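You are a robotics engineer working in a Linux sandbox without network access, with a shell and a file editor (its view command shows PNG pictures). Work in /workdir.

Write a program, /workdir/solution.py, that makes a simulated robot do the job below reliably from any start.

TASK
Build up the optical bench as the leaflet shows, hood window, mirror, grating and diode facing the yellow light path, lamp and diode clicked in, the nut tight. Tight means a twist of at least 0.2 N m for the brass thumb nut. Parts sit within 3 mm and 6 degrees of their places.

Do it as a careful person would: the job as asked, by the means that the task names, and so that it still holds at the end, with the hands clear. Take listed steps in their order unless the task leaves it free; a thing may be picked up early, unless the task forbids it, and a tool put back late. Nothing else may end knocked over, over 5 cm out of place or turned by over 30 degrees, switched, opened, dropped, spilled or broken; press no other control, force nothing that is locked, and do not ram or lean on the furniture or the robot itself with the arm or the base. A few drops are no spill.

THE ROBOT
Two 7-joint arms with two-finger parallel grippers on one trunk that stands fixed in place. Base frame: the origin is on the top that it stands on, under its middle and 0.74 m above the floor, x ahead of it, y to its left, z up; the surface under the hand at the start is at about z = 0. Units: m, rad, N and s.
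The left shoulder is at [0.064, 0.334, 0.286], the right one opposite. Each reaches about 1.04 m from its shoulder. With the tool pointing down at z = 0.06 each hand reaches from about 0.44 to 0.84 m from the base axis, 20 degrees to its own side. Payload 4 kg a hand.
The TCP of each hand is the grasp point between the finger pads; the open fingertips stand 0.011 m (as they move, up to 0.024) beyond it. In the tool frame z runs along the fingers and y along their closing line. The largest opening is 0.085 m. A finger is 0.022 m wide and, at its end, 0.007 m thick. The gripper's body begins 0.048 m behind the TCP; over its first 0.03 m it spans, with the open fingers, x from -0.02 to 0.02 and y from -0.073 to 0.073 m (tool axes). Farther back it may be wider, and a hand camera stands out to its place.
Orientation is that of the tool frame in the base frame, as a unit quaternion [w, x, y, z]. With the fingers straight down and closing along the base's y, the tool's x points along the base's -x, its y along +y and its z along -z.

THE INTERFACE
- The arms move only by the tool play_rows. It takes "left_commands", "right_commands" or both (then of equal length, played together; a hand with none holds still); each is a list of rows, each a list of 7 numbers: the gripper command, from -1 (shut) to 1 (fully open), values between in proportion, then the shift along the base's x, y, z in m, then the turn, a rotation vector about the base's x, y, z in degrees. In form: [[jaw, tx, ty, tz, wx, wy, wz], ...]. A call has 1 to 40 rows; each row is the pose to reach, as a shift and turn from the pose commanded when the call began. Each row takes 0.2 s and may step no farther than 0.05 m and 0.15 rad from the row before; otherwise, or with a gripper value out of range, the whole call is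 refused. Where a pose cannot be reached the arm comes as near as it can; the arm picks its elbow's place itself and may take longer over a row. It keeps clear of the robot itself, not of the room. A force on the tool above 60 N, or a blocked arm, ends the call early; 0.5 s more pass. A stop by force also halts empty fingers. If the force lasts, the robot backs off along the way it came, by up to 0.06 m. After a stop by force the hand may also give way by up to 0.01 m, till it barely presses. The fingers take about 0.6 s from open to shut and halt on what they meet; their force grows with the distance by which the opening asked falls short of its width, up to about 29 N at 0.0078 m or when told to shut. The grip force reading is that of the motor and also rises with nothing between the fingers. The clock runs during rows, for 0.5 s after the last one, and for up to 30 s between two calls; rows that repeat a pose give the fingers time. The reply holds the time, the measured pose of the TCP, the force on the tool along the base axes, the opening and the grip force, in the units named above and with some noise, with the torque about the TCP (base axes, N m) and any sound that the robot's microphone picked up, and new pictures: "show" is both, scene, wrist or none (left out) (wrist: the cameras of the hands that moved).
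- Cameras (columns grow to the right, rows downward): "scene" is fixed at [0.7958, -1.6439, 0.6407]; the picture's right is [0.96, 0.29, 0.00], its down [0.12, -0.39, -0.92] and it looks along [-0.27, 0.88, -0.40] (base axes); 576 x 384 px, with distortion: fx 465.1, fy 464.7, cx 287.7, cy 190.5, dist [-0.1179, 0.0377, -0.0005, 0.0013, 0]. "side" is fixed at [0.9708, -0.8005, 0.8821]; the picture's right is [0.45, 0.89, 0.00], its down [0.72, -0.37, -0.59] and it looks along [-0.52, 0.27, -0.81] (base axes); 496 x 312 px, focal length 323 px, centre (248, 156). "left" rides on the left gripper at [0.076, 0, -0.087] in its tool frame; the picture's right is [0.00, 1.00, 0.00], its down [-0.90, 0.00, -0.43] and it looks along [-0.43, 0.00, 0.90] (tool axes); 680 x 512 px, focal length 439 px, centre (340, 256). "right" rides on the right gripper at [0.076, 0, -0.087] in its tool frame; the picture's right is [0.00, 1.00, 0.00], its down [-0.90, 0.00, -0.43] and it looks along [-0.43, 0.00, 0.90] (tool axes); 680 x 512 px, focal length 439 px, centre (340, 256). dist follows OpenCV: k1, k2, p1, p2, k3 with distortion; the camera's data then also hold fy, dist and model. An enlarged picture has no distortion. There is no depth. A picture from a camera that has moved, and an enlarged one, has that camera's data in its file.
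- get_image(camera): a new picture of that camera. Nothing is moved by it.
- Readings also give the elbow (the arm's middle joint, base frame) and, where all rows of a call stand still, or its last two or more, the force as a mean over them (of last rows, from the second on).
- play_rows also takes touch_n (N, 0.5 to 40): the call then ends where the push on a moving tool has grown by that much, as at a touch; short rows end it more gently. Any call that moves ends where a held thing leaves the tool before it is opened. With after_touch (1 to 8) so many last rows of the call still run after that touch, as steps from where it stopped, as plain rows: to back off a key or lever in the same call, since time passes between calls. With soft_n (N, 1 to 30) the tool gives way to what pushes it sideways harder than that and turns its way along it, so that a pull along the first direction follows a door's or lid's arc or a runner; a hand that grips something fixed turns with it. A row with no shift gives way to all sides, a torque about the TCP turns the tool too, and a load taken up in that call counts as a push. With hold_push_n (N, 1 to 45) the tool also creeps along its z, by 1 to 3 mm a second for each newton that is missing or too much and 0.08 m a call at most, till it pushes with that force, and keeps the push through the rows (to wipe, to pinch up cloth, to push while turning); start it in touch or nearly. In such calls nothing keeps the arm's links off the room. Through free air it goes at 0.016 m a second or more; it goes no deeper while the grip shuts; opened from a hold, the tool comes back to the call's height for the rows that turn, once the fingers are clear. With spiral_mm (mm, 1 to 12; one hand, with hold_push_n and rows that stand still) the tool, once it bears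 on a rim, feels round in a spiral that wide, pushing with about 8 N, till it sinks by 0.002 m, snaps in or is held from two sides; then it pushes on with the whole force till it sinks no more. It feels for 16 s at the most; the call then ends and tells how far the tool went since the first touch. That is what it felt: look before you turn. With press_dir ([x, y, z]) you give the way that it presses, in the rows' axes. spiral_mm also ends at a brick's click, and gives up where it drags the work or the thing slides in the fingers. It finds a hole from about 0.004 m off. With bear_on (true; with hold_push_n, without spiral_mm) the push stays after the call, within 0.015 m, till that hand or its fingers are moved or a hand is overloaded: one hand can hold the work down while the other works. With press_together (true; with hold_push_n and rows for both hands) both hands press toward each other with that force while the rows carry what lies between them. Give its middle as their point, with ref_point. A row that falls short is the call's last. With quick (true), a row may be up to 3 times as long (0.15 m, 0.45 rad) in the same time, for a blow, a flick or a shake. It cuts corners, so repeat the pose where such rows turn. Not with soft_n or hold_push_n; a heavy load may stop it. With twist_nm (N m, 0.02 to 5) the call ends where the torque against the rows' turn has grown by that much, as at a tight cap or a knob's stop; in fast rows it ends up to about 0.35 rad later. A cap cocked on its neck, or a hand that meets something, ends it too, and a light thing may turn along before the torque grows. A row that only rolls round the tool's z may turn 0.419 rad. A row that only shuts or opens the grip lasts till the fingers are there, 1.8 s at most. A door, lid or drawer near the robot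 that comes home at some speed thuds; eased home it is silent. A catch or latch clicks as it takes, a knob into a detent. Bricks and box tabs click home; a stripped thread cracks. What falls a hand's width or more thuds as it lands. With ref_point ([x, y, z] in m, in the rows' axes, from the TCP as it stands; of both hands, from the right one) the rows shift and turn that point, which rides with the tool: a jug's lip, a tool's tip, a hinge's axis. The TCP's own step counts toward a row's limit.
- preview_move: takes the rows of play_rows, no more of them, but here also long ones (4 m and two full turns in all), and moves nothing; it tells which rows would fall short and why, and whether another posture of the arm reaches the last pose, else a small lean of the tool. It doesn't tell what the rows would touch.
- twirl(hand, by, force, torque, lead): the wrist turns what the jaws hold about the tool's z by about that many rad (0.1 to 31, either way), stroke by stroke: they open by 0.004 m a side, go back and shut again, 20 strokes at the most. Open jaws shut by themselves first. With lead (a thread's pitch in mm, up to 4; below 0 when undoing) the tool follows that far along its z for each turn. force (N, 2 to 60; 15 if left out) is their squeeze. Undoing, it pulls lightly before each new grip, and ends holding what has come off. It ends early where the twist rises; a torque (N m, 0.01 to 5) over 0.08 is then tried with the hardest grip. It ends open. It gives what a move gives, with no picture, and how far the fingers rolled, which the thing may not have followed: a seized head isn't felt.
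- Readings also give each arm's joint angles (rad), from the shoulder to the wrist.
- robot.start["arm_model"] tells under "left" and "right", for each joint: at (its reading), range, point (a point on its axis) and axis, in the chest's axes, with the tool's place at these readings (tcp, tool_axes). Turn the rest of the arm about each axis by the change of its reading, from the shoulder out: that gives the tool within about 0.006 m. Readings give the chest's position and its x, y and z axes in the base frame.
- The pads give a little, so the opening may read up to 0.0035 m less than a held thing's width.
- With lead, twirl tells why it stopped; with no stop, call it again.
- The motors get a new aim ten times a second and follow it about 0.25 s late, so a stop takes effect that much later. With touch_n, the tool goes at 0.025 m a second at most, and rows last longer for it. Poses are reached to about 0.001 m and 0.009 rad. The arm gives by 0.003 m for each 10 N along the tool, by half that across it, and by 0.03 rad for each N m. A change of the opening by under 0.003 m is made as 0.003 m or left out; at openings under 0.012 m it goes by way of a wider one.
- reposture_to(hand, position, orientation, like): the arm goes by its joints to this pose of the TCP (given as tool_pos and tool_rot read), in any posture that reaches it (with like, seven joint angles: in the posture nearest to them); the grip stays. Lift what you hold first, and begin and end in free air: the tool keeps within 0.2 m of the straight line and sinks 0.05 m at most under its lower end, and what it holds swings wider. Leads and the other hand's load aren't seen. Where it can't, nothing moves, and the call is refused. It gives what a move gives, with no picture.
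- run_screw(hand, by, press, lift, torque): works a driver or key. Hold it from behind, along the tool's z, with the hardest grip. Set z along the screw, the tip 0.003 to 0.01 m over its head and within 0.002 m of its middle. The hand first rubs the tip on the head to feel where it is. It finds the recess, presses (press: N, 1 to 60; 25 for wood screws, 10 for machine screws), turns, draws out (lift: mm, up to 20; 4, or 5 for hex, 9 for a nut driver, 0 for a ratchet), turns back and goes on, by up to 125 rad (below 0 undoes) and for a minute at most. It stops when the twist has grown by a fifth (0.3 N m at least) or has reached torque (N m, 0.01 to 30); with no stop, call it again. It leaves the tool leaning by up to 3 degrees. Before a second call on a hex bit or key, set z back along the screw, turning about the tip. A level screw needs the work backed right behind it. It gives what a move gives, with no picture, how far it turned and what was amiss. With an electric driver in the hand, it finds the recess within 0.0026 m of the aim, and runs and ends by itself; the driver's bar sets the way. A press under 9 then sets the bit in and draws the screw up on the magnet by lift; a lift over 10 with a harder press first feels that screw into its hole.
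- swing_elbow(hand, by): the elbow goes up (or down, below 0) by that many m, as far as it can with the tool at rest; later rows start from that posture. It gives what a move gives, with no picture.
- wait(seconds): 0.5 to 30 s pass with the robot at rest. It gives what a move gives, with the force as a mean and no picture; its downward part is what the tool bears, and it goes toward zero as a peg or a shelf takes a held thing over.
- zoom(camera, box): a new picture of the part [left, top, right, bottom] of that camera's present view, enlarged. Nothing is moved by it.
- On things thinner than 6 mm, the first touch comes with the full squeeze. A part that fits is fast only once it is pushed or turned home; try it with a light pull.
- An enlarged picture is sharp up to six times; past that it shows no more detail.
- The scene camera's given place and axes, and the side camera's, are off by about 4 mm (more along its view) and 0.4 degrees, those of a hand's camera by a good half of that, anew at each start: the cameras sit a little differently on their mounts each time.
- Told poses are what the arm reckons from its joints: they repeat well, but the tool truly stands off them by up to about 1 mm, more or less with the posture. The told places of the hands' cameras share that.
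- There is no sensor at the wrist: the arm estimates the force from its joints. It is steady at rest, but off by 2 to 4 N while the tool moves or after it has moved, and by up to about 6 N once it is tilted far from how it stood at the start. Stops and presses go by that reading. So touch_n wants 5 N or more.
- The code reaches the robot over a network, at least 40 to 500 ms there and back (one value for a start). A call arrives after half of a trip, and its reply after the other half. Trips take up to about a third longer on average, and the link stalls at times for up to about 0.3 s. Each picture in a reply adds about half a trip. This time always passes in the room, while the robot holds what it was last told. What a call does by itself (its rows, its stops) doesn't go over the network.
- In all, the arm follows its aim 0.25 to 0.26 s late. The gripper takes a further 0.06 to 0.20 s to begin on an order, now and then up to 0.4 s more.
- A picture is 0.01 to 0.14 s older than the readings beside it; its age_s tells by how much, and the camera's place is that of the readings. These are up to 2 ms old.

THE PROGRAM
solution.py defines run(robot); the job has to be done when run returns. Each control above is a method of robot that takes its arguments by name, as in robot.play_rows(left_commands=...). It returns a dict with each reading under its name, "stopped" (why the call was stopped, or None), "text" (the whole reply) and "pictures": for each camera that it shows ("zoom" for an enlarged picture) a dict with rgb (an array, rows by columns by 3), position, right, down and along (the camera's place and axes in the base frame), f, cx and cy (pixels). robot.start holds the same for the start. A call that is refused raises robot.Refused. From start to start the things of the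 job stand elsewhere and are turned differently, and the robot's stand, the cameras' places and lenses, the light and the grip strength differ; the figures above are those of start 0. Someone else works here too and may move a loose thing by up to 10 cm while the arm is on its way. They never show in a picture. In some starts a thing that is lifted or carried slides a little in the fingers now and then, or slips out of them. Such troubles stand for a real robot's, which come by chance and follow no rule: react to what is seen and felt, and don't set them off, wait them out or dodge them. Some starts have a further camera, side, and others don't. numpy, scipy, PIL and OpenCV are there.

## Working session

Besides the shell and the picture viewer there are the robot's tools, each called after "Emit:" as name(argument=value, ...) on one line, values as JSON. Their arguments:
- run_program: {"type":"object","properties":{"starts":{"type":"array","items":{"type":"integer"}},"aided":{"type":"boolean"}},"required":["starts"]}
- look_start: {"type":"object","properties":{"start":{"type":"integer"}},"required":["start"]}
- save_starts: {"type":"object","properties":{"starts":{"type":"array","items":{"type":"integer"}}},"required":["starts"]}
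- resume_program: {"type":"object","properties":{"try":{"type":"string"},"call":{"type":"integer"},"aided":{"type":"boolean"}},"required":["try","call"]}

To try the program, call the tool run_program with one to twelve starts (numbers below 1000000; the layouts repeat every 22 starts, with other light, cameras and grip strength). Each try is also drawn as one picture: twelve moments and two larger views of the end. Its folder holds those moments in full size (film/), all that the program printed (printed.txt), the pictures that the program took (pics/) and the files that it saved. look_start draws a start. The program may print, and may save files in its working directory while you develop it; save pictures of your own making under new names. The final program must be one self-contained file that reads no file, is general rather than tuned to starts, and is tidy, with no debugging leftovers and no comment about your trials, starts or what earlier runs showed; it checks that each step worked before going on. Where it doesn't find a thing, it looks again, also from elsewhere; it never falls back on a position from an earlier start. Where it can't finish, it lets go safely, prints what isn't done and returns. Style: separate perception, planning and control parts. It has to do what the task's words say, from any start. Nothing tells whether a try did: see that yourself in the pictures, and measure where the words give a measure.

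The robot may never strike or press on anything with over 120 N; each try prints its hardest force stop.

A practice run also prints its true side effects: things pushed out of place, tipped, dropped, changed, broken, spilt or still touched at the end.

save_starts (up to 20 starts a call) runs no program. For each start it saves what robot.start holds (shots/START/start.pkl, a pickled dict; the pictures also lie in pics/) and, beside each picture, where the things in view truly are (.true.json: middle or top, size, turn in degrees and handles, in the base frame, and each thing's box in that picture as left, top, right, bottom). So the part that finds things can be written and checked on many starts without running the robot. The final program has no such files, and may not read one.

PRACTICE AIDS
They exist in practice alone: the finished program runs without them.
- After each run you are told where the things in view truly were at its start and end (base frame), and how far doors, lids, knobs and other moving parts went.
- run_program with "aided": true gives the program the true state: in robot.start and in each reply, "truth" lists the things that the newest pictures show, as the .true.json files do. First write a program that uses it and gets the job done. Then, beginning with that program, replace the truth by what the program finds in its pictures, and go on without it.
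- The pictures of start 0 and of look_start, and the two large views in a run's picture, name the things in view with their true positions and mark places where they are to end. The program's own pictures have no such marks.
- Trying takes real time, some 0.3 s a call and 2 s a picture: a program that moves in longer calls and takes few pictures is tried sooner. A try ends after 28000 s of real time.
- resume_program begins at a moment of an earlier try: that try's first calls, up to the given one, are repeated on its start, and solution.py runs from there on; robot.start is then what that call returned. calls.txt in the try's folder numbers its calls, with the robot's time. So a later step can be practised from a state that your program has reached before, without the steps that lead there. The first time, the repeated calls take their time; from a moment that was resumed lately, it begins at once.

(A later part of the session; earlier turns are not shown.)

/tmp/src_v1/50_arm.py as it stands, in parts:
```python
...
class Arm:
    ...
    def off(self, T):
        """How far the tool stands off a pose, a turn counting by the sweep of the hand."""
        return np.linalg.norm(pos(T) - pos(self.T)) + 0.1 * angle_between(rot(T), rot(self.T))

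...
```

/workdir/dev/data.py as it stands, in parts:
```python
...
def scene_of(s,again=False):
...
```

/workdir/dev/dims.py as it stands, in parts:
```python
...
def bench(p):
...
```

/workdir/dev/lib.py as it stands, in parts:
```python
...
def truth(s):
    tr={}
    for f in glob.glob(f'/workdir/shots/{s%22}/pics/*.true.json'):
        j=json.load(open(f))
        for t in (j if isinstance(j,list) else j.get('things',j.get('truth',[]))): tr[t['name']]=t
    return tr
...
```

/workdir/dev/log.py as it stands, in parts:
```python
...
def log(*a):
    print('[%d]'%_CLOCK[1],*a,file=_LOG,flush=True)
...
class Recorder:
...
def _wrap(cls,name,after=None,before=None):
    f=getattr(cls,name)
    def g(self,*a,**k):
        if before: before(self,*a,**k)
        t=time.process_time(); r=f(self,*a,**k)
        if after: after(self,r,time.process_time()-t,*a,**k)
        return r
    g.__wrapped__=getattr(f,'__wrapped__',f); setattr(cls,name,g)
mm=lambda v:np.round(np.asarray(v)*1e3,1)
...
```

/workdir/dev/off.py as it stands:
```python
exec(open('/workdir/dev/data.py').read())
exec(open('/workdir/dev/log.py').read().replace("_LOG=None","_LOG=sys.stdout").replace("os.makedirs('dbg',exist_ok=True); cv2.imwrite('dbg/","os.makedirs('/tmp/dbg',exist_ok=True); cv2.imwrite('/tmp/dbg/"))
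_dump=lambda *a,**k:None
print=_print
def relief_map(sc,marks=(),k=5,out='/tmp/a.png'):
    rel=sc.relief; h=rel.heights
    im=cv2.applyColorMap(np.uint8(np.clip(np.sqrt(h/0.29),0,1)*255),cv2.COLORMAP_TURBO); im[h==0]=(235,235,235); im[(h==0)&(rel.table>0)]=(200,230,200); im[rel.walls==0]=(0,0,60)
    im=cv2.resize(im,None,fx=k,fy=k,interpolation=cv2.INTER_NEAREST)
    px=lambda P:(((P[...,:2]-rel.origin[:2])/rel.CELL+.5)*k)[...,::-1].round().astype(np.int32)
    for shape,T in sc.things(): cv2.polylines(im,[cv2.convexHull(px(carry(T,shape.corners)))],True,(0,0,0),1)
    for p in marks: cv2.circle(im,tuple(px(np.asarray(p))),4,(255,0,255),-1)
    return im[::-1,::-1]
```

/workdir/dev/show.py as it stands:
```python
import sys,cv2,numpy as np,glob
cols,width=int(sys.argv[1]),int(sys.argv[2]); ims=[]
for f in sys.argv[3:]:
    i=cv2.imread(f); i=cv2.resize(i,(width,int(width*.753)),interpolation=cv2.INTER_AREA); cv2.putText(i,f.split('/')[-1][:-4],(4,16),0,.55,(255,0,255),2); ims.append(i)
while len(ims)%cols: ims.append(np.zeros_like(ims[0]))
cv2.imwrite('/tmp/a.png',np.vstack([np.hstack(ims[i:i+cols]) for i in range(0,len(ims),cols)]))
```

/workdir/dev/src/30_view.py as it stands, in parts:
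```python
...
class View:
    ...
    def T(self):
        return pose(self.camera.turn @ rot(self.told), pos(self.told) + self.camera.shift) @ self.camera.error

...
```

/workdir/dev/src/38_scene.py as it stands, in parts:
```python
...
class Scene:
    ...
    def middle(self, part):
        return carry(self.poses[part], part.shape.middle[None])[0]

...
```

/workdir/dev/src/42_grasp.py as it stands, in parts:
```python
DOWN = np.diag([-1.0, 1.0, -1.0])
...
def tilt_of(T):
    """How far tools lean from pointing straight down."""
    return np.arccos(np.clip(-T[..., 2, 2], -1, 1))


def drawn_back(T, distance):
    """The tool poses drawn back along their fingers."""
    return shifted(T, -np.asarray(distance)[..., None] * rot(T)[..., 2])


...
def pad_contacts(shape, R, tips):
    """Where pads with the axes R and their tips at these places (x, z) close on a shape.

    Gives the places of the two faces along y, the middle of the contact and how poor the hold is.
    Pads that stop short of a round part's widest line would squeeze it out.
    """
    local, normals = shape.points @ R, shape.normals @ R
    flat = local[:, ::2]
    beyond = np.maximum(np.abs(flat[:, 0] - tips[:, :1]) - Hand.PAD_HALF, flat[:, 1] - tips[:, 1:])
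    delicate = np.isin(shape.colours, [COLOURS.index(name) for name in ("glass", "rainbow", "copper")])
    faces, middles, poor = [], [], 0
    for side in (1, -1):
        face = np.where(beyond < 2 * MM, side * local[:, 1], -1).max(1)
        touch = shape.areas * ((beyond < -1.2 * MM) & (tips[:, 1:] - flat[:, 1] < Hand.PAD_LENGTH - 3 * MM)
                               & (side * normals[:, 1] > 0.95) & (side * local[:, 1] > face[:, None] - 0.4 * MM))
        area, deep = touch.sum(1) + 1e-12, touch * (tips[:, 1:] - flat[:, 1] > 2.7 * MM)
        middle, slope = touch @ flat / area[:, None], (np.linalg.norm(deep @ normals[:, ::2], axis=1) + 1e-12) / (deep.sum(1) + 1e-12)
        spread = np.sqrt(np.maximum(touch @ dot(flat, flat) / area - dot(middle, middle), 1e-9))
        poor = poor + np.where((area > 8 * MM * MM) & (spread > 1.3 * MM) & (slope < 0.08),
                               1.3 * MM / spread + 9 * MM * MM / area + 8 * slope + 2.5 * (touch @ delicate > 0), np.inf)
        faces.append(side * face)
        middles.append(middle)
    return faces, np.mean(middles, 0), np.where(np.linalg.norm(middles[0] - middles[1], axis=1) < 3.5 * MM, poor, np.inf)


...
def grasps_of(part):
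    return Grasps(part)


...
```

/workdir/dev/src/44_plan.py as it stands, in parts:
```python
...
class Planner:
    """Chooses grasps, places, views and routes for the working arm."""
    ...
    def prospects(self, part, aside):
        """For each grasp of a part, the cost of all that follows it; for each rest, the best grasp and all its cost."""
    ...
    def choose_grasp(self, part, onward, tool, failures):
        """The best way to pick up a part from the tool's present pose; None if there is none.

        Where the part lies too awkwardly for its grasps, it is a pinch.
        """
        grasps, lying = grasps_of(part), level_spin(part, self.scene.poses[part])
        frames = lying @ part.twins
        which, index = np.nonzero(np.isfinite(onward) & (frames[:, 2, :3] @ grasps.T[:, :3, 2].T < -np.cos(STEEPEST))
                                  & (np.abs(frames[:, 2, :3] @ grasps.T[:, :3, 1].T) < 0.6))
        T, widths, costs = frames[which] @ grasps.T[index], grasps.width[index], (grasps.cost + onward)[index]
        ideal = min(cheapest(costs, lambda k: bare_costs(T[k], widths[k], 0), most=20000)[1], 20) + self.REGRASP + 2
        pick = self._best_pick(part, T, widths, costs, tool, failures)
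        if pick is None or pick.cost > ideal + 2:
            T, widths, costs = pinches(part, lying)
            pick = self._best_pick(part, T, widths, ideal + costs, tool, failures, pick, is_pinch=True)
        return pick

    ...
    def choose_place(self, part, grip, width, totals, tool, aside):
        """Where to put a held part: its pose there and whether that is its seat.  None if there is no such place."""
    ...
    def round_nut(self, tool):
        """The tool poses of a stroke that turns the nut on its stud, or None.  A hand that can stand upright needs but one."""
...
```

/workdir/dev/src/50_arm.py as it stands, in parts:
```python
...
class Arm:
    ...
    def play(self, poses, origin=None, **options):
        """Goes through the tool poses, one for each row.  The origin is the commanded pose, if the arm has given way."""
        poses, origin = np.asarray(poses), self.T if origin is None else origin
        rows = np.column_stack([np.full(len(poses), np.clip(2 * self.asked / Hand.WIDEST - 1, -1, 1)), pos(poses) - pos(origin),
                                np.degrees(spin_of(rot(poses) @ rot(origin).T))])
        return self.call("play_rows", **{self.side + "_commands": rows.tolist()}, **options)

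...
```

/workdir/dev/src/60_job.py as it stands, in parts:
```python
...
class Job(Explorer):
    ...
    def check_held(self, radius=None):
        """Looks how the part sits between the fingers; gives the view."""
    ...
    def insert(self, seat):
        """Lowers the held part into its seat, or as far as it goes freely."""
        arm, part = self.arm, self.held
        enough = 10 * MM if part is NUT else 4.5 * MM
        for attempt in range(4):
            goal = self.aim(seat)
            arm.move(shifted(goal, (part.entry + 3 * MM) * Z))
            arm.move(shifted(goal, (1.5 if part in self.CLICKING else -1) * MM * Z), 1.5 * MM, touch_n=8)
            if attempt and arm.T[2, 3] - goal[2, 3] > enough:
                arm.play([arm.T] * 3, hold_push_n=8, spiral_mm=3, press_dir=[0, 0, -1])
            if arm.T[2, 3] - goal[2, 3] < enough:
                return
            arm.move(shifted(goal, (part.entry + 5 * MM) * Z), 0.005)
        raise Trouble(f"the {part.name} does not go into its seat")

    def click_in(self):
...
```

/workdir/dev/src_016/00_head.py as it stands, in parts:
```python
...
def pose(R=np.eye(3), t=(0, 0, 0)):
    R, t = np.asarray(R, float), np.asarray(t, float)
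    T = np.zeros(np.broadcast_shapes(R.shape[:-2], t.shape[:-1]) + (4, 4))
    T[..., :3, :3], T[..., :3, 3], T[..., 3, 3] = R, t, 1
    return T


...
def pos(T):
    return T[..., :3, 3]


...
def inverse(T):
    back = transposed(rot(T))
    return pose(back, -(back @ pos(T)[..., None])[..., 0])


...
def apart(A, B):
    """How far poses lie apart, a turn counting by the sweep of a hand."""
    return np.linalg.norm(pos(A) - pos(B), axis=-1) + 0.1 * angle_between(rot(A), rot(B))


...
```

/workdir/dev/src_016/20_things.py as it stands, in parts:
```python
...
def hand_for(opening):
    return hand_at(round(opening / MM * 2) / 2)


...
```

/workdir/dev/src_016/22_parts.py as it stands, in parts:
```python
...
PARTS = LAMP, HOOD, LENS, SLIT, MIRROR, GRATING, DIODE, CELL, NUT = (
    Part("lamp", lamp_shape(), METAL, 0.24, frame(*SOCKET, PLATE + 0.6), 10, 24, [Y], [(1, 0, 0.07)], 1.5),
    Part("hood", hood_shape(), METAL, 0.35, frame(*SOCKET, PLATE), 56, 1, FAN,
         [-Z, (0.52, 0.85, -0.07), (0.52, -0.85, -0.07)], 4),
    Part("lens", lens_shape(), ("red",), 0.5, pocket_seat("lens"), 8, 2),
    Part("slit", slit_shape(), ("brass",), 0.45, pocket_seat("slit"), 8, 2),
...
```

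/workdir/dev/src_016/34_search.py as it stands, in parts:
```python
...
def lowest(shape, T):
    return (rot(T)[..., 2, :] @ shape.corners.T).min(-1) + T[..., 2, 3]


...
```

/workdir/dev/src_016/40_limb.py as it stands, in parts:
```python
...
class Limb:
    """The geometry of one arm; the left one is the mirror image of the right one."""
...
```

```bash
cd /workdir; ls runs/016_start23/dbg | sed -n 45,75p | tr '\n' ' '; python3 dev/show.py 2 760 runs/016_start23/dbg/260_held.jpg runs/016_start23/dbg/264_held.jpg runs/016_start23/dbg/270_follow_diode.jpg runs/016_start23/dbg/313_held.jpg; sed -n 1,192p dev/src/20_things.py
```

```text
218_held.jpg 223_follow_grating.jpg 230_review0.jpg 230_review1.jpg 230_review2.jpg 233_follow_diode.jpg 239_held.jpg 242_held.jpg 249_follow_diode.jpg 255_held.jpg 258_held.jpg 260_held.jpg 264_held.jpg 270_follow_diode.jpg 277_review0.jpg 277_review1.jpg 277_review2.jpg 286_follow_diode.jpg 292_held.jpg 295_held.jpg 302_follow_diode.jpg 308_held.jpg 311_held.jpg 313_held.jpg 328_review0.jpg 328_review1.jpg 328_review2.jpg 331_follow_cell.jpg 337_held.jpg 341_held.jpg 349_follow_cell.jpg 

# ======================================================================================
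# The things: bench, caddies, parts and hand
# ======================================================================================

PLATE, RIM = 15, 23
LIGHT_PATH = ((-82, 32), (78, 32), (78, -30), (-66, -30))
POCKETS = {"lens": (-28, 32, 0, 14, 30), "slit": (18, 32, 0, 6, 32), "mirror": (78, 32, -135, 12, 34),
           "grating": (78, -30, 135, 16, 34), "diode": (-66, -30, 0, 10, 30), "cell": (6, -38, 0, 30, 44)}
SOCKET, STUD = (-82, 32), (6, -50)


def add_pocket(shape, place, floor, rim, colour, mouth=1.9, wall=4.1):
    """Four walls round a foot; the place gives its x, y, yaw and two sizes."""
    x, y, yaw, u, v = place
    for at, u, v in ((frame(x, y, yaw=yaw + turn), *size) for turn, size in
                     ((0, (u, v)), (90, (v, u)), (180, (u, v)), (270, (v, u)))):
        shape.box((u / 2 + mouth - 1, u / 2 + wall), (-v / 2 - wall, v / 2 + wall), (floor, rim), colour, at=at, weight=0)
        for out in (mouth, wall):
            shape.line((u / 2 + out, -v / 2 - out, rim), (u / 2 + out, v / 2 + out, rim), at=at)


def add_posts(shape):
    """The lamp's socket and the stud."""
    shape.lathe([(15, PLATE), (15, 23.5), (13.6, 25), (5.2, 25)], "metal", frame(*SOCKET))
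    shape.lathe([(2.85, PLATE), (2.85, 61.2), (2.1, 62), (0, 62)], "metal", frame(*STUD))
    return shape


def bench_shape():
    shape = add_posts(Shape(4, 6))
    shape.box((-115, 115), (-68, 68), (3, PLATE), "dark", 3, weight=0.4)
    for place in POCKETS.values():
        add_pocket(shape, place, PLATE, RIM, "dark")
    for side in (-0.95, 0.95):
        for a, b in ((-66, -42), (-14, 8), (28, 45)):
            shape.line((a, 32 + side, PLATE + 0.1), (b, 32 + side, PLATE + 0.1))
        for a, b in ((-54, -36), (-24, -16), (-8, 20), (28, 62)):
            shape.line((a, -30 + side, PLATE + 0.1), (b, -30 + side, PLATE + 0.1))
    return shape.done()


def caddy_shape(pockets, bosses):
    shape = Shape(3, 6)
    shape.box((-85, 85), (-65, 65), (0, 8), "tan", 1.5, weight=0.5)
    for place in pockets:
        add_pocket(shape, place, 8, 14, "tan", 1.6, 4)
    for x, y, r, top, hole in bosses:
        shape.lathe([(r, 8), (r, top), (hole, top)], "tan", frame(x, y))
    return shape.done()


def lens_shape():
    shape = Shape(2)
    shape.box((-7, 7), (-15, 15), (0, 40), "red", 1.1)
    for side in (-1, 1):
        shape.disc(11.2, "dark", frame(side * 7.5, 0, 24, side * X))
        shape.disc(8.5, "glass", frame(side * 7.6, 0, 24, side * X))
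    return shape.done()


def slit_shape():
    shape = Shape(2)
    shape.box((-3, 3), (-16, 16), (0, 40), "brass", 1.0)
    for side in (-1, 1):
        shape.patch(20, 14, "dark", frame(side * 3.2, 0, 24, side * X))
    return shape.done()


def mirror_shape():
    shape = Shape(2)
    shape.box((-6, 6), (-17, 17), (0, 40), "blue", 1.2)
    shape.lathe([(12.8, 0), (12.8, 2.9), (0, 2.9)], "metal", frame(6, 0, 24, X))
    shape.disc(12.8, "glass", frame(8.9, 0, 24, X), weight=0)
    return shape.done()


def grating_shape():
    shape = Shape(2)
    shape.box((-8, 8), (-17, 17), (0, 40), "green", 1.1)
    shape.box((8, 10.9), (-13, 13), (11, 37), "rainbow")
    return shape.done()


def add_eye(shape):
    shape.lathe([(7, 1), (7, 8.9), (0, 8.9)], "brass", frame(0, 0, 24, X))
    shape.disc(4.5, "dark", frame(8.9, 0, 24, X))
    return shape


def diode_shape():
    shape = add_eye(Shape(2, 2))
    shape.box((-5, 5), (-15, 15), (0, 10), "dark", 1.0)
    shape.box((-1.1, 1), (-15, 15), (10, 44), "green")
    return shape.done()


def cell_shape():
    shape = Shape(2)
    shape.box((-15, 15), (-22, 22), (0, 34), "metal", (0.7, 0.7, 2.5))
    shape.disc(3.6, "dark", frame(0, -12, 34))
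    shape.disc(3.6, "dark", frame(0, -12, 0, -Z))
    for side in (-1, 1):
        shape.disc(7, "copper", frame(side * 15.6, 8, 24, side * X))
        shape.disc(1.8, "dark", frame(side * 15.6, 8, 24, side * X))
        shape.lathe([(3.9, 0), (3.9, 9), (0, 9)], "copper", frame(side * 7, 22, 24, Y))
    return shape.done()


def hood_shape():
    shape = Shape(3, 3)
    shape.lathe([(17.3, 0), (20, 0), (20, 38)], "metal", weight=0)
    shape.lathe([(20, 38), (20, 66), (0, 66)], "metal", weight=0)
    shape.circle(17.3, 0, (0, -1), (0, -1))
    shape.circle(20, 0, (0, -1), (1, 0))
    for a, b in ((0, 38), (38, 0)):
        shape.line(a * Z, b * Z, 0 * Z, 0 * Z, 20)
    for z in range(38, 63, 6):
        shape.lathe([(20, z), (22.7, z), (22.7, z + 2.7), (20, z + 2.7)], "metal", weight=0)
        shape.circle(22.7, z, (0, -1), (1, 0), weight=0.6 if z == 38 else 0.25)
        shape.circle(22.7, z + 2.7, (1, 0), (0, 1), weight=1.0 if z == 62 else 0.25)
    shape.circle(19.8, 66, weight=0.2)
    shape.disc(15.6, "hole", frame(z=66), weight=1.5)
    shape.lathe([(0, 0), (17.3, 0)], "hole", weight=0)
    shape.lathe([(8, 18.5), (8, 28.3), (7.3, 29), (0, 29)], "dark", frame(0, 0, 24, X), weight=2)
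    shape.disc(5, "glass", frame(29, 0, 24, X))
    return shape.done()


def lamp_shape():
    shape = Shape(2)
    shape.lathe([(0, 0), (3.9, 0), (5, 1.1), (5, 9.4), (13, 9.4), (13, 22), (12, 23), (11, 23)], "metal")
    shape.lathe([(4.9, 23), (4.9, 44.7), (0, 44.7)], "metal")
    shape.lathe([(11, 23), (11, 50.5), (8, 56), (0, 56)], "glass", weight=0.5, opaque=False)
    return shape.done()


def nut_shape():
    shape = Shape(1.5, 1.8)
    shape.lathe([(4.2, 0), (7.6, 0), (7.6, 5.3), (12.6, 5.3), (12.6, 14.2), (11.9, 15), (3.7, 15)], "brass")
    shape.circle(3.7, 15, weight=1.5)
    return shape.done()


class Hand:
    """The gripper with its camera and the wrist at one opening, in the tool frame."""

    PAD_HALF, PAD_LENGTH = 11 * MM, 37.5 * MM
    WIDEST = 85.2 * MM

    def __init__(self, opening):
        face, swing = opening / 2 / MM, np.arcsin((opening / 2 / MM - 5.5) / 57.5)
        tip = 57.5 * np.cos(swing) - 33
        knuckle = np.array([face + 7.2, tip - 45])
        heel = knuckle + (18.4, -7)
        crank = np.array([30.6, -84]) + 31.8 * heading(0.57 - swing)[:2]
        pad = [(x, face + 3.5, z, 3.5) for x in (-7.5, 0, 7.5) for z in tip - np.linspace(3.5, 34, 6)]
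        pad += [(x, face + y, tip - 0.8, 0.8) for x in (-10.2, 10.2) for y in (0.8, 6.2)]
        links = [(x, face + 8, z, 5) for x in (-3.5, 3.5) for z in tip - np.array([12, 20, 28, 36])]
        links += [(x, *p, 8.5) for x in (-6, 6) for p in (knuckle + (3, 0), *np.linspace(heel, crank, 5))]
        links += [(x, *p, 8) for x in (-12.5, 12.5) for p in np.linspace(knuckle, (12.7, -77.6), 5)[:3]]
        finger = np.array(pad + links)
        body = [(0, y, z, 20) for y in (-22, 0, 22) for z in (-67, -85)] + [(0, 0, -115, 41), (0, 0, -142, 41)]
        body += [(-42, 0, z, 22) for z in (-92, -108)] + [(82, 0, -97, 22), (55, 0, -115, 12)]
        body += [(62, y, -152, 22) for y in (-30, 0, 30)] + [(0, 0, z, 40) for z in (-180, -220, -260)]
        balls = np.vstack([finger, finger * (1, -1, 1, 1), body]) * MM
        self.tip, self.centres, self.radii = tip * MM, balls[:, :3], balls[:, 3]
        self.is_finger = np.arange(len(balls)) < 2 * len(finger)
        self.shape = Shape(skin_step=1000)
        for side in (frame(), frame(yaw=180)):
            self.shape.box((-11.8, 11.8), (face - 0.3, face + 8), (tip - 38, tip + 0.8), "dark", at=side, weight=0)
            self.shape.box((-9, 9), (face + 7, face + 14), (tip - 45, tip - 3), "dark", at=side, weight=0)
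            for a, b, half in ((knuckle, heel, 15), (heel, crank, 15), (knuckle, np.array([12.7, -77.6]), 21)):
                at = side @ frame(0, *a, unit([0, *(b - a)]))
                self.shape.box((-half, half), (-8, 8), (-8, np.linalg.norm(b - a) + 8), "dark", at=at, weight=0)
        self.shape.box((-20, 20), (-42, 42), (-100, -46), "dark", weight=0)


@functools.lru_cache(None)
def hand_at(millimetres):
    return Hand(millimetres * MM)


def hand_for(opening):
    return hand_at(round(opening / MM * 2) / 2)


BENCH, POSTS = bench_shape(), add_posts(Shape()).done()
CADDIES = (caddy_shape([(45, 32, 90, 6, 32), (45, -32, 90, 14, 30)], [(-35, 30, 13.4, 12, 0), (-35, -34, 13.6, 18, 5.6)]),
           caddy_shape([(-52, 32, 90, 12, 34), (-52, -32, 90, 16, 34), (8, 30, 0, 30, 44), (58, -30, 0, 10, 30)],
                       [(4, -36, 2, 17, 0)]))
```

View /tmp/a.png

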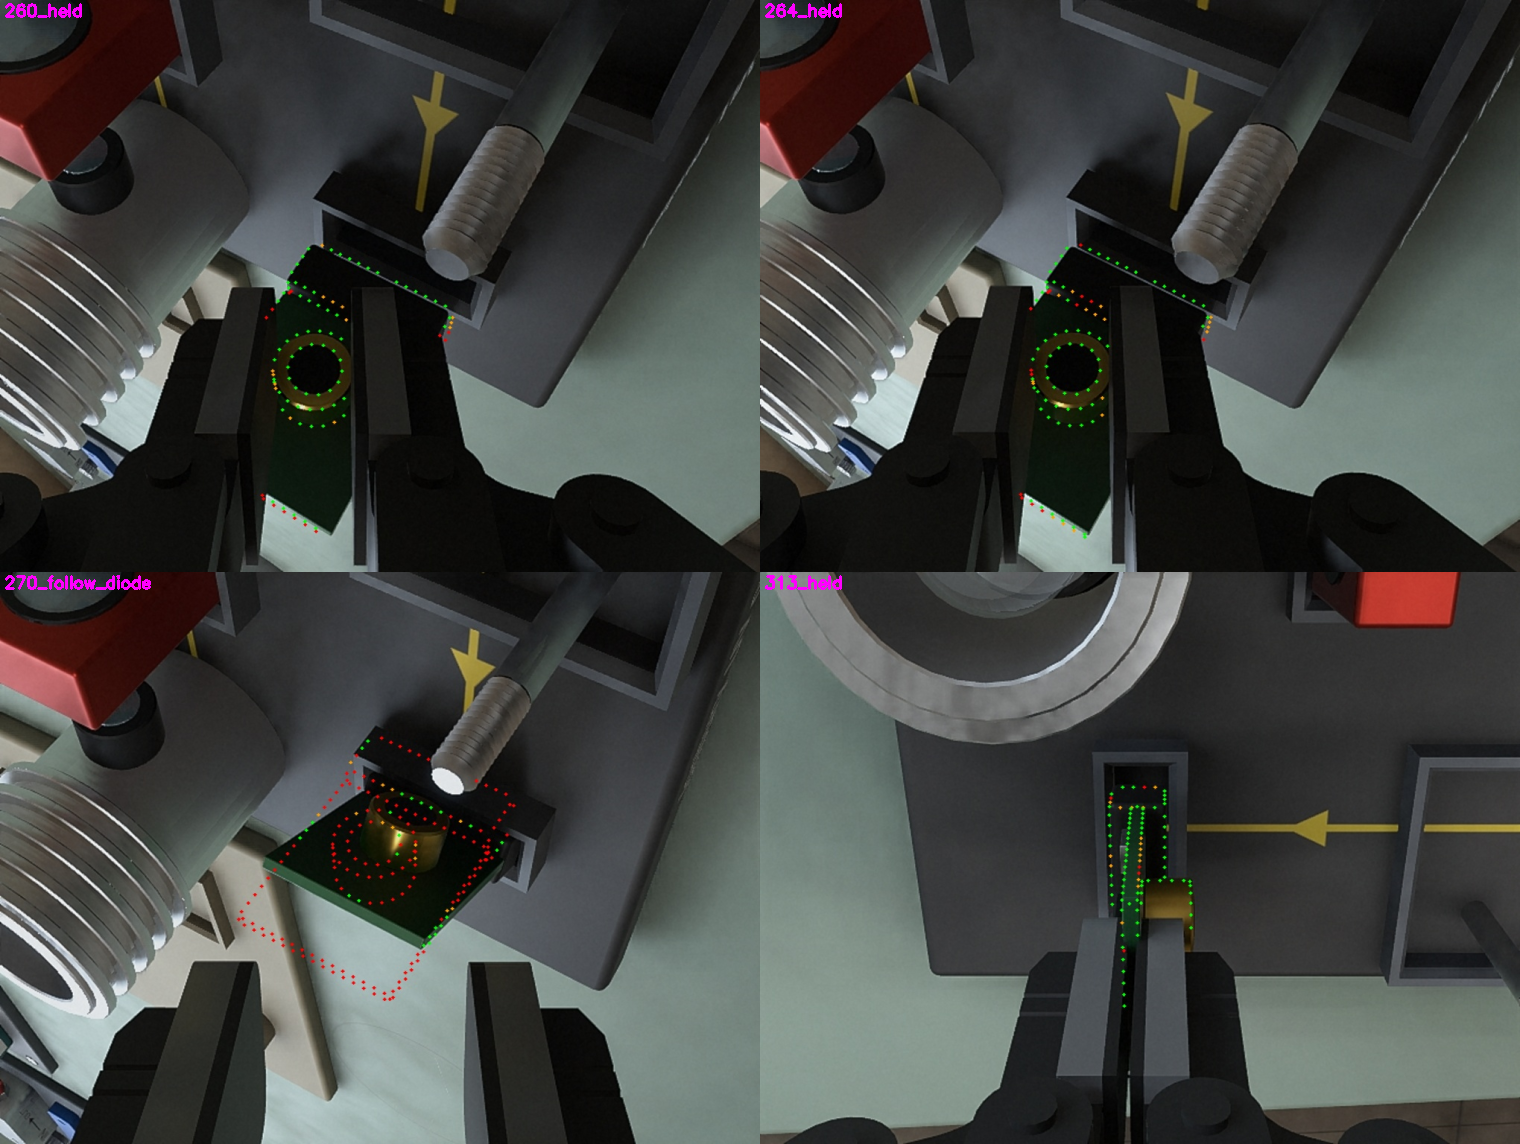

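```bash
cd /workdir; python3 - <<'E'
p='dev/src/60_job.py'; s=open(p).read()
old='''                arm.play([arm.T] * 3, hold_push_n=8, spiral_mm=3, press_dir=[0, 0, -1])
            if arm.T[2, 3] - goal[2, 3] < enough:
                return
'''
new='''                arm.play([arm.T] * 3, hold_push_n=8, spiral_mm=3, press_dir=[0, 0, -1])
                self.check_held()
                goal = self.scene.bench @ seat @ self.grip
            if arm.T[2, 3] - goal[2, 3] < enough and apart(arm.T, goal) < enough + 0.01:
                return
'''
assert old in s
open(p,'w').write(s.replace(old,new))
E
cat > /tmp/t6.py <<'E'
exec(open('/workdir/dev/off.py').read())
for s in (15,13,16,17):
    try: side,cam,vs,sc=scene_of(s)
    except Exception as e: print(s,e); continue
    limb=Limb(side); idle=(np.array([[0.3,-0.4 if side=='left' else .4,0.6]]),np.array([.05]))
    pl=Planner(sc,limb,idle); tool=pose(DOWN,pos(sc.bench)+.3*Z)
    print('== layout',s,side,mm(pos(sc.bench)),[p.name for p in PARTS if p not in sc.poses])
    for part in PARTS:
        if part not in sc.poses: continue
        onward,totals=pl.prospects(part,False)
        pick=pl.choose_grasp(part,onward,tool,[])
        if pick is not None and not pick.is_pinch: pl.choose_place(part,inverse(sc.poses[part])@pick.tool,pick.width,totals,pick.tool,False)
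        sc.poses[part]=sc.bench@part.seat
    t=time.time(); st=pl.round_nut(tool); print('round_nut',None if st is None else (len(st),np.degrees(tilt_of(st[0]))),time.time()-t)
E
OMP_NUM_THREADS=1 python3 /tmp/t6.py
```

```text
== layout 15 right [ 199.4 -390.9    0.9] []
[0] grasp lamp w40 sp9 cost 11.4 tilt 10/99 PINCH 0.6s
[0] grasp hood w45 sp9 cost 10.1 tilt 28/75 0.1s
[0] place hood ('rest [0. 0. 1.] at [   2.3 -729.7    0. ]', 'tilt 75') 0.8s
[0] grasp lens w30 sp6 cost 6.2 tilt 37/38 0.4s
[0] place lens ('seat', 'tilt 38') 0.0s
[0] grasp slit w6 sp9 cost 2.3 tilt 23/22 0.0s
[0] place slit ('seat', 'tilt 23') 0.0s
[0] grasp mirror w34 sp9 cost 1.6 tilt 15/15 0.0s
[0] place mirror ('seat', 'tilt 15') 0.0s
[0] grasp grating w34 sp9 cost 6.7 tilt 1/90 0.1s
[0] place grating ('rest [-1.  0.  0.] at [ 120.9 -798.6   10.9]', 'tilt 0') 0.2s
[0] grasp diode w45 sp9 cost 28.7 tilt 0/97 PINCH 0.6s
[0] grasp cell w30 sp9 cost 3.9 tilt 30/30 0.0s
[0] place cell ('seat', 'tilt 30') 0.0s
[0] grasp nut w25 sp9 cost 4.7 tilt 13/52 0.1s
[0] place nut ('seat', 'tilt 53') 0.0s
round_nut (5, np.float64(37.242256683503506)) 0.2595705986022949
== layout 13 left [464.1 533.9  -1.1] []
[0] grasp lamp w26 sp9 cost 11.1 tilt 0/90 PINCH 0.3s
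[0] grasp hood w40 sp9 cost 10.0 tilt 37/120 0.1s
[0] place hood ('rest [-0.52  0.85  0.07] at [504.6 740.7  20. ]', 'tilt 34') 0.6s
[0] grasp lens w30 sp9 cost 1.2 tilt 0/0 0.0s
[0] place lens ('seat', 'tilt 0') 0.0s
[0] grasp slit w32 sp9 cost 1.3 tilt 0/0 0.0s
[0] place slit ('seat', 'tilt 0') 0.0s
[0] grasp mirror w34 sp9 cost 1.3 tilt 0/0 0.0s
[0] place mirror ('seat', 'tilt 0') 0.0s
[0] grasp grating w34 sp9 cost 3.0 tilt 0/0 0.1s
[0] place grating ('seat', 'tilt 0') 0.0s
[0] grasp diode w14 sp9 cost 10.0 tilt 44/58 0.1s
[0] place diode ('rest [0. 0. 1.] at [645.5 532.6   0. ]', 'tilt 58') 1.0s
[0] grasp cell w30 sp9 cost 1.7 tilt 0/0 0.0s
[0] place cell ('seat', 'tilt 0') 0.0s
[0] grasp nut w25 sp9 cost 2.6 tilt 25/23 0.3s
[0] place nut ('seat', 'tilt 23') 0.0s
round_nut (1, np.float64(0.0)) 0.01504206657409668
== layout 16 left [431.9 570.1  -0.1] []
[0] grasp lamp w27 sp9 cost 10.0 tilt 0/82 PINCH 0.3s
[0] grasp hood w45 sp9 cost 1.3 tilt 0/0 0.0s
[0] place hood ('seat', 'tilt 0') 0.0s
[0] grasp lens w30 sp9 cost 1.3 tilt 0/0 0.0s
[0] place lens ('seat', 'tilt 0') 0.0s
[0] grasp slit w32 sp9 cost 1.3 tilt 1/0 0.0s
[0] place slit ('seat', 'tilt 0') 0.0s
[0] grasp mirror w34 sp9 cost 1.7 tilt 15/15 0.0s
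[0] place mirror ('seat', 'tilt 15') 0.0s
[0] grasp grating w34 sp9 cost 2.0 tilt 22/22 0.1s
[0] place grating ('seat', 'tilt 23') 0.0s
[0] grasp diode w30 sp9 cost 12.3 tilt 11/97 0.1s
[0] place diode ('rest [ 0.99  0.   -0.11] at [611.9 548.    6.1]', 'tilt 1') 0.6s
[0] grasp cell w30 sp9 cost 1.6 tilt 5/7 0.0s
[0] place cell ('seat', 'tilt 8') 0.0s
[0] grasp nut w25 sp9 cost 2.1 tilt 0/0 0.0s
[0] place nut ('seat', 'tilt 0') 0.0s
round_nut (1, np.float64(0.0)) 0.014686107635498047
== layout 17 right [ 447.9 -593.1    0.1] []
[0] grasp lamp w27 sp9 cost 12.7 tilt 0/104 PINCH 0.2s
[0] grasp hood w45 sp9 cost 2.1 tilt 15/15 0.1s
[0] place hood ('seat', 'tilt 15') 0.0s
[0] grasp lens w30 sp9 cost 1.3 tilt 8/8 0.0s
[0] place lens ('seat', 'tilt 8') 0.0s
[0] grasp slit w32 sp9 cost 1.4 tilt 0/0 0.0s
[0] place slit ('seat', 'tilt 0') 0.0s
[0] grasp mirror w34 sp9 cost 1.2 tilt 0/0 0.0s
[0] place mirror ('seat', 'tilt 0') 0.0s
[0] grasp grating w34 sp9 cost 1.1 tilt 0/0 0.0s
[0] place grating ('seat', 'tilt 0') 0.0s
[0] grasp diode w53 sp9 cost 11.7 tilt 20/93 PINCH 1.4s
[0] grasp cell w30 sp9 cost 2.4 tilt 22/23 0.0s
[0] place cell ('seat', 'tilt 23') 0.0s
[0] grasp nut w25 sp9 cost 1.7 tilt 0/0 0.0s
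[0] place nut ('seat', 'tilt 0') 0.0s
round_nut (1, np.float64(0.0)) 0.015653371810913086
```

```bash
cd /workdir; cat > /tmp/t7.py <<'E'
exec(open('/workdir/dev/off.py').read())
_wrap(Planner,'_best_pick',lambda s,r,t,part,T,w,c,*a,**k:log('   best_pick',len(T),'mincost %.1f'%c.min(),r and 'w%.0f cost %.1f tilt %.0f'%(r.width*1e3,r.cost,np.degrees(tilt_of(r.tool)))))
for s,part in ((13,LAMP),(16,LAMP),(17,LAMP),(17,DIODE),(15,LAMP)):
    side,cam,vs,sc=scene_of(s)
    limb=Limb(side); idle=(np.array([[0.3,-0.4 if side=='left' else .4,0.6]]),np.array([.05]))
    pl=Planner(sc,limb,idle); tool=pose(DOWN,pos(sc.bench)+.3*Z)
    for p in PARTS[:PARTS.index(part)]: sc.poses[p]=sc.bench@p.seat
    print('== layout',s,part.name,mm(sc.middle(part)),sc.poses[part][2,:3],'low',lowest(part.shape,sc.poses[part]),truth(s)[NAMES[part.name]])
    onward,totals=pl.prospects(part,False); print(len(onward),np.isfinite(onward).sum(),onward.min(),totals.min(1))
    pick=pl.choose_grasp(part,onward,tool,[])
E
OMP_NUM_THREADS=1 python3 /tmp/t7.py; grep -h "grasp lamp\|place lamp" runs/016_*/log.txt
```

```text
== layout 13 lamp [652.1 682.6  21. ] [-1.  0.  0.] low 0.008 {'name': 'deuterium lamp', 'centre': [0.651, 0.684, 0.02], 'size': [0.026, 0.026, 0.056], 'yaw': 26.0, 'tilt': 94, 'foot_top_z': [0.0, 0.04], 'box': [538, 321, 577, 348]}
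2164 313 7.199303101567821e-16 [11.1]
[0]    best_pick 1397 mincost 1.9 w22 cost 13.0 tilt 33
[0]    best_pick 6240 mincost 9.0 w26 cost 11.1 tilt 0
[0] grasp lamp w26 sp9 cost 11.1 tilt 0/90 PINCH 0.5s
== layout 16 lamp [616.5 747.4  15.9] [0.99 0.04 0.13] low 0.0005721346502815979 {'name': 'deuterium lamp', 'centre': [0.615, 0.748, 0.016], 'size': [0.026, 0.026, 0.056], 'yaw': 97.0, 'tilt': 80, 'foot_top_z': [-0.004, 0.036], 'box': [452, 307, 499, 359]}
2164 313 2.519756085548737e-15 [11.1]
[0]    best_pick 1477 mincost 1.9 w26 cost 13.7 tilt 8
[0]    best_pick 6240 mincost 8.8 w27 cost 10.0 tilt 0
[0] grasp lamp w27 sp9 cost 10.0 tilt 0/82 PINCH 0.3s
== layout 17 lamp [ 342.1 -301.7   16.9] [ 0.23  0.94 -0.25] low 0.0006947286911844104 {'name': 'deuterium lamp', 'centre': [0.342, -0.301, 0.017], 'size': [0.026, 0.026, 0.056], 'yaw': 22.0, 'tilt': 106, 'foot_top_z': [-0.005, 0.039], 'box': [5, 78, 83, 129]}
2164 313 7.199303101567821e-16 [11.1]
[0]    best_pick 1251 mincost 2.2 w26 cost 13.9 tilt 14
[0]    best_pick 6240 mincost 11.1 w27 cost 12.7 tilt 0
[0] grasp lamp w27 sp9 cost 12.7 tilt 0/104 PINCH 0.2s
== layout 17 diode [ 706.9 -646.9   17.2] [ 1.   -0.02  0.09] low 0.008114650079963408 {'name': 'diode board', 'centre': [0.707, -0.647, 0.017], 'size': [0.014, 0.03, 0.044], 'yaw': -141.0, 'tilt': 86, 'foot_top_z': [0.008, 0.025]}
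5077 2358 7.199303101567821e-16 [4.34 9.22 6.54 7.25]
[0]    best_pick 925 mincost 1.3 w14 cost 12.5 tilt 12
[0]    best_pick 9360 mincost 8.5 w53 cost 11.7 tilt 20
[0] grasp diode w53 sp9 cost 11.7 tilt 20/93 PINCH 1.5s
== layout 15 lamp [ 298.7 -211.9   13. ] [-0.  1.  0.] low 0.0 {'name': 'deuterium lamp', 'centre': [0.299, -0.212, 0.013], 'size': [0.026, 0.026, 0.056], 'yaw': 155.0, 'tilt': 94, 'foot_top_z': [-0.004, 0.029], 'box': [69, 21, 139, 71]}
2164 271 0.39211815701399266 [11.14]
[0]    best_pick 1355 mincost 2.1 w22 cost 13.8 tilt 21
[0]    best_pick 6240 mincost 9.2 w40 cost 11.4 tilt 10
[0] grasp lamp w40 sp9 cost 11.4 tilt 10/99 PINCH 0.4s
[26] grasp lamp w26 sp9 cost 5.0 tilt 30/60 0.0s
[29] grasp lamp w26 sp9 cost 4.5 tilt 34/60 0.2s
[35] place lamp ('seat', 'tilt 60') 0.0s
[30] grasp lamp w26 sp9 cost 8.8 tilt 2/90 0.3s
[36] grasp lamp w26 sp9 cost 8.7 tilt 3/90 0.4s
[39] grasp lamp w26 sp9 cost 8.0 tilt 4/90 0.4s
[45] place lamp ('rest [-1.    0.   -0.07] at [ 592.7 -495.2   14.5]', 'tilt 5') 0.8s
[52] grasp lamp w26 sp9 cost 4.3 tilt 57/38 0.0s
[55] grasp lamp w26 sp9 cost 3.7 tilt 56/38 0.2s
[61] place lamp ('seat', 'tilt 38') 0.0s
[28] grasp lamp w26 sp9 cost 8.8 tilt 0/90 0.3s
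[34] grasp lamp w26 sp9 cost 8.8 tilt 3/90 0.4s
[37] grasp lamp w26 sp9 cost 8.1 tilt 4/90 0.3s
[43] place lamp ('rest [-1.    0.   -0.07] at [ 617.8 -675.3   14.5]', 'tilt 4') 0.4s
[50] grasp lamp w26 sp9 cost 4.3 tilt 56/38 0.0s
[53] grasp lamp w26 sp9 cost 3.7 tilt 56/38 0.2s
[59] place lamp ('seat', 'tilt 37') 0.0s
[49] grasp lamp w26 sp9 cost 8.8 tilt 10/90 0.4s
[55] grasp lamp w26 sp9 cost 9.0 tilt 10/90 0.5s
[58] grasp lamp w26 sp9 cost 8.1 tilt 11/90 0.4s
[64] place lamp ('rest [-1.    0.   -0.07] at [ 454.6 -337.5   14.5]', 'tilt 4') 0.7s
[72] grasp lamp w26 sp9 cost 4.6 tilt 42/52 0.0s
[75] grasp lamp w26 sp9 cost 4.0 tilt 41/52 0.2s
[81] place lamp ('seat', 'tilt 52') 0.0s
[29] grasp lamp w26 sp9 cost 4.8 tilt 38/52 0.0s
[32] grasp lamp w26 sp9 cost 4.1 tilt 38/52 0.2s
[38] place lamp ('seat', 'tilt 53') 0.0s
[31] grasp lamp w26 sp9 cost 6.2 tilt 33/60 0.0s
[35] grasp lamp w26 sp9 cost 5.5 tilt 35/60 0.2s
[41] place lamp ('seat', 'tilt 60') 0.0s
[50] grasp lamp w26 sp9 cost 8.8 tilt 5/98 0.2s
[57] grasp lamp w26 sp9 cost 8.8 tilt 7/98 0.3s
[61] grasp lamp w26 sp9 cost 8.0 tilt 6/98 0.3s
[67] place lamp ('rest [-1.    0.   -0.07] at [ 522.3 -682.5   14.5]', 'tilt 3') 0.5s
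[75] grasp lamp w26 sp9 cost 4.3 tilt 57/38 0.0s
[78] grasp lamp w26 sp9 cost 3.7 tilt 56/38 0.2s
[84] place lamp ('seat', 'tilt 38') 0.0s
[31] grasp lamp w26 sp9 cost 6.2 tilt 33/60 0.1s
[34] grasp lamp w26 sp9 cost 5.8 tilt 36/60 0.2s
[40] place lamp ('rest [-1.    0.   -0.07] at [ 615.2 -465.2   14.5]', 'tilt 33') 0.7s
[50] grasp lamp w26 sp9 cost 4.2 tilt 34/60 0.0s
[52] grasp lamp w26 sp9 cost 3.7 tilt 40/52 0.2s
[58] place lamp ('seat', 'tilt 53') 0.0s
```

```bash
cd /workdir; diff dev/src_016/42_grasp.py dev/src/42_grasp.py; cat > /tmp/t8.py <<'E'
exec(open('/workdir/dev/off.py').read())
side,cam,vs,sc=scene_of(16)
limb=Limb(side); idle=(np.array([[0.3,-0.4 if side=='left' else .4,0.6]]),np.array([.05]))
pl=Planner(sc,limb,idle)
for part in PARTS:
    onward,totals=pl.prospects(part,False); g=grasps_of(part)
    print(part.name,len(g.T),totals.min(1))
    if part in (LAMP,NUT,HOOD):
      for r in range(len(part.rests)):
        for k in np.argsort(totals[r])[:4]:
            print('   rest',r,'tot %.1f cost %.1f bare %.1f onward %.1f w%.1f tilt %.0f/%.0f'%(totals[r,k],g.cost[k],g.bare[r,k],onward[k],g.width[k]*1e3,np.degrees(tilt_of(part.rests[r]@g.T[k])),np.degrees(tilt_of(g.T[k]))),mm(pos(drawn_back(g.T[k],-hand_for(g.width[k]).tip))))
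    sc.poses[part]=sc.bench@part.seat
E
OMP_NUM_THREADS=1 python3 /tmp/t8.py; cp dev/src/42_grasp.py /tmp/42_new.py; python3 - <<'E'
s=open('/workdir/dev/src/42_grasp.py').read()
s=s.replace("& (slope < 0.08)","").replace("+ 8 * slope ","")
open('/workdir/dev/src/42_grasp.py','w').write(s)
E
OMP_NUM_THREADS=1 python3 /tmp/t8.py; cp /tmp/42_new.py dev/src/42_grasp.py
```

```text
34a35
>     Pads that stop short of a round part's widest line would squeeze it out.
36c37
<     local, facing = shape.points @ R, shape.normals @ R[:, 1]
---
>     local, normals = shape.points @ R, shape.normals @ R
44,46c45,47
<                                & (side * facing > 0.95) & (side * local[:, 1] > face[:, None] - 0.4 * MM))
<         area = touch.sum(1) + 1e-12
<         middle = touch @ flat / area[:, None]
---
>                                & (side * normals[:, 1] > 0.95) & (side * local[:, 1] > face[:, None] - 0.4 * MM))
>         area, deep = touch.sum(1) + 1e-12, touch * (tips[:, 1:] - flat[:, 1] > 2.7 * MM)
>         middle, slope = touch @ flat / area[:, None], (np.linalg.norm(deep @ normals[:, ::2], axis=1) + 1e-12) / (deep.sum(1) + 1e-12)
48,49c49,50
<         poor = poor + np.where((area > 8 * MM * MM) & (spread > 1.3 * MM),
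<                                1.3 * MM / spread + 9 * MM * MM / area + 2.5 * (touch @ delicate > 0), np.inf)
---
>         poor = poor + np.where((area > 8 * MM * MM) & (spread > 1.3 * MM) & (slope < 0.08),
>                                1.3 * MM / spread + 9 * MM * MM / area + 8 * slope + 2.5 * (touch @ delicate > 0), np.inf)
123a125,140
> 
> 
> def pinches(part, lying):
>     """Tool poses of all turns and leans with a part's middle between the pads, the part's widths there, and costs.
> 
>     Such a grip may turn the part; it serves only to carry it to a better spot.
>     """
>     yaw, lean, aside, depth = grid(np.arange(24) * np.pi / 12, np.radians(np.arange(-60, 61, 10)), np.arange(-8, 9, 4) * MM,
>                                    np.array([0, 2, 4, 7, 10, 14][2 * (part.is_round or part is HOOD):]) * MM).T
>     R, middle = about(2, yaw) @ about(1, lean) @ DOWN, carry(lying, part.shape.middle[None])[0]
>     across = R[:, :, 1] @ (carry(lying, part.shape.corners) - middle).T
>     widths = np.ptp(across, axis=1)
>     tips = np.array([hand_at(round(width / MM)).tip for width in np.minimum(widths, Hand.WIDEST)])
>     places = middle + (R @ np.column_stack([aside, across.max(1) - widths / 2, depth - tips])[..., None])[..., 0]
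>     costs = 30 * widths + (0.014 - depth) / 0.008 + np.abs(aside) / 0.008
>     return pose(R, places), widths, np.where(widths < Hand.WIDEST - SPARE, costs, np.inf)
lamp 2164 [11.1]
   rest 0 tot 11.1 cost 6.3 bare 1.1 onward 0.7 w21.9 tilt 57/38 [ 0.9  0.  32.5]
   rest 0 tot 11.1 cost 6.4 bare 1.0 onward 0.7 w22.0 tilt 57/38 [ 0.7  0.  28.6]
   rest 0 tot 11.1 cost 6.1 bare 1.3 onward 0.7 w21.9 tilt 57/38 [ 1.8  0.  31.3]
   rest 0 tot 11.2 cost 6.4 bare 0.8 onward 1.0 w22.0 tilt 49/45 [ 1.5  0.  31.6]
hood 4476 [3.68 5.25 5.24]
   rest 0 tot 3.7 cost 0.7 bare 0.0 onward 0.0 w45.3 tilt 0/0 [-0. -0. 38.]
   rest 0 tot 3.7 cost 0.7 bare 0.0 onward 0.0 w45.3 tilt 0/0 [ 0.   0.1 34. ]
   rest 0 tot 3.7 cost 0.7 bare 0.0 onward 0.0 w45.3 tilt 0/0 [ 0.   0.1 38. ]
   rest 0 tot 3.7 cost 0.7 bare 0.0 onward 0.0 w45.3 tilt 0/0 [ 0.  -0.1 38. ]
   rest 1 tot 5.2 cost 0.9 bare 0.9 onward 0.4 w45.3 tilt 56/30 [ 3.6  6.3 35.8]
   rest 1 tot 5.4 cost 1.0 bare 0.9 onward 0.5 w45.3 tilt 56/30 [ 4.7  8.1 46.2]
   rest 1 tot 5.4 cost 1.1 bare 0.9 onward 0.5 w45.3 tilt 56/30 [ 3.7  6.4 49.7]
   rest 1 tot 5.5 cost 1.2 bare 0.9 onward 0.4 w45.3 tilt 56/30 [ 2.6  4.6 39.3]
   rest 2 tot 5.2 cost 0.9 bare 0.9 onward 0.4 w45.3 tilt 56/30 [ 3.7 -6.4 35.9]
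   rest 2 tot 5.4 cost 1.0 bare 0.9 onward 0.4 w45.3 tilt 56/30 [ 4.8 -8.2 46.3]
   rest 2 tot 5.4 cost 1.1 bare 0.9 onward 0.4 w45.3 tilt 56/30 [ 3.8 -6.5 49.8]
   rest 2 tot 5.5 cost 1.2 bare 0.9 onward 0.4 w45.3 tilt 56/30 [ 2.7 -4.7 39.4]
lens 11241 [3.5  5.49 5.53 5.4  5.41]
slit 10224 [ 3.6  13.39 13.39  5.42  5.42]
mirror 8683 [3.52 8.61 5.78 6.33 6.33]
grating 9873 [3.48 5.28 5.31 7.77 7.53]
diode 5077 [4.34 9.02 6.01 7.41]
cell 9243 [3.63 7.71 7.73 5.98]
nut 2465 [4.1  6.69]
   rest 0 tot 4.1 cost 1.1 bare 0.0 onward 0.0 w25.1 tilt 0/0 [-0.  -0.   3.5]
   rest 0 tot 4.1 cost 1.1 bare 0.0 onward 0.0 w25.1 tilt 0/0 [-0.  -0.   3.5]
   rest 0 tot 4.2 cost 1.2 bare 0.0 onward 0.0 w25.1 tilt 0/0 [-2.5 -0.   3.5]
   rest 0 tot 4.2 cost 1.2 bare 0.0 onward 0.0 w25.1 tilt 0/0 [-2.5 -0.   3.5]
   rest 1 tot 6.7 cost 1.9 bare 1.2 onward 0.6 w25.1 tilt 60/30 [ 1.  -0.   7.4]
   rest 1 tot 7.0 cost 2.5 bare 1.1 onward 0.4 w25.1 tilt 60/30 [ 0.2 -0.   8.7]
   rest 1 tot 7.1 cost 2.5 bare 1.1 onward 0.5 w25.1 tilt 60/30 [-2.  -0.   7.5]
   rest 1 tot 7.4 cost 1.8 bare 1.4 onward 1.1 w25.1 tilt 60/30 [ 1.7 -0.   6.1]
lamp 2572 [6.71]
   rest 0 tot 6.7 cost 1.9 bare 0.9 onward 0.8 w26.0 tilt 57/38 [ 0.3  0.  16.9]
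   rest 0 tot 6.8 cost 1.6 bare 1.6 onward 0.6 w26.0 tilt 64/30 [-0.3  0.  15.1]
   rest 0 tot 6.8 cost 2.0 bare 1.2 onward 0.7 w26.0 tilt 57/38 [ 2.3  0.  18.4]
   rest 0 tot 7.1 cost 1.7 bare 0.7 onward 1.6 w26.0 tilt 42/52 [ 4.   0.  20.2]
hood 6948 [3.68 5.08 5.08]
   rest 0 tot 3.7 cost 0.7 bare 0.0 onward 0.0 w45.3 tilt 0/0 [-0. -0. 38.]
   rest 0 tot 3.7 cost 0.7 bare 0.0 onward 0.0 w45.3 tilt 0/0 [ 0.   0.1 34. ]
   rest 0 tot 3.7 cost 0.7 bare 0.0 onward 0.0 w45.3 tilt 0/0 [ 0.   0.1 38. ]
   rest 0 tot 3.7 cost 0.7 bare 0.0 onward 0.0 w45.3 tilt 0/0 [ 0.  -0.1 38. ]
   rest 1 tot 5.1 cost 0.7 bare 0.9 onward 0.4 w45.3 tilt 56/30 [ 3.6  6.3 35.8]
   rest 1 tot 5.1 cost 0.7 bare 0.9 onward 0.4 w45.3 tilt 56/30 [ 2.6  4.6 39.3]
   rest 1 tot 5.3 cost 0.9 bare 0.9 onward 0.4 w45.3 tilt 56/30 [ 0.6  1.  32.3]
   rest 1 tot 5.3 cost 0.9 bare 0.9 onward 0.5 w45.3 tilt 56/30 [ 1.6  2.8 42.7]
   rest 2 tot 5.1 cost 0.7 bare 0.9 onward 0.4 w45.3 tilt 56/30 [ 3.7 -6.4 35.9]
   rest 2 tot 5.1 cost 0.7 bare 0.9 onward 0.4 w45.3 tilt 56/30 [ 2.7 -4.7 39.4]
   rest 2 tot 5.2 cost 0.9 bare 0.9 onward 0.4 w45.3 tilt 56/30 [ 0.7 -1.2 32.4]
   rest 2 tot 5.3 cost 0.9 bare 0.9 onward 0.4 w45.3 tilt 56/30 [ 1.7 -3.  42.8]
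lens 11325 [3.5  5.49 5.53 5.4  5.41]
slit 10276 [ 3.6  13.39 13.39  5.42  5.42]
mirror 8847 [3.52 8.61 5.78 6.33 6.33]
grating 10011 [3.48 5.28 5.31 7.77 7.53]
diode 5508 [4.34 8.54 6.01 7.41]
cell 9385 [3.63 7.71 7.73 5.98]
nut 3090 [4.1  6.24]
   rest 0 tot 4.1 cost 1.1 bare 0.0 onward 0.0 w25.1 tilt 0/0 [-0.  -0.   3.5]
   rest 0 tot 4.1 cost 1.1 bare 0.0 onward 0.0 w25.1 tilt 0/0 [-0.  -0.   3.5]
   rest 0 tot 4.2 cost 1.2 bare 0.0 onward 0.0 w25.1 tilt 0/0 [-2.5 -0.   3.5]
   rest 0 tot 4.2 cost 1.2 bare 0.0 onward 0.0 w25.1 tilt 0/0 [-2.5 -0.   3.5]
   rest 1 tot 6.2 cost 1.5 bare 1.2 onward 0.6 w25.1 tilt 60/30 [ 1.  -0.   7.4]
   rest 1 tot 6.3 cost 1.7 bare 1.1 onward 0.4 w25.1 tilt 60/30 [ 0.2 -0.   8.7]
   rest 1 tot 6.3 cost 1.8 bare 1.1 onward 0.5 w25.1 tilt 60/30 [-2.  -0.   7.5]
   rest 1 tot 6.4 cost 1.6 bare 0.8 onward 1.0 w25.1 tilt 52/38 [ 0.6 -0.   8.2]
```

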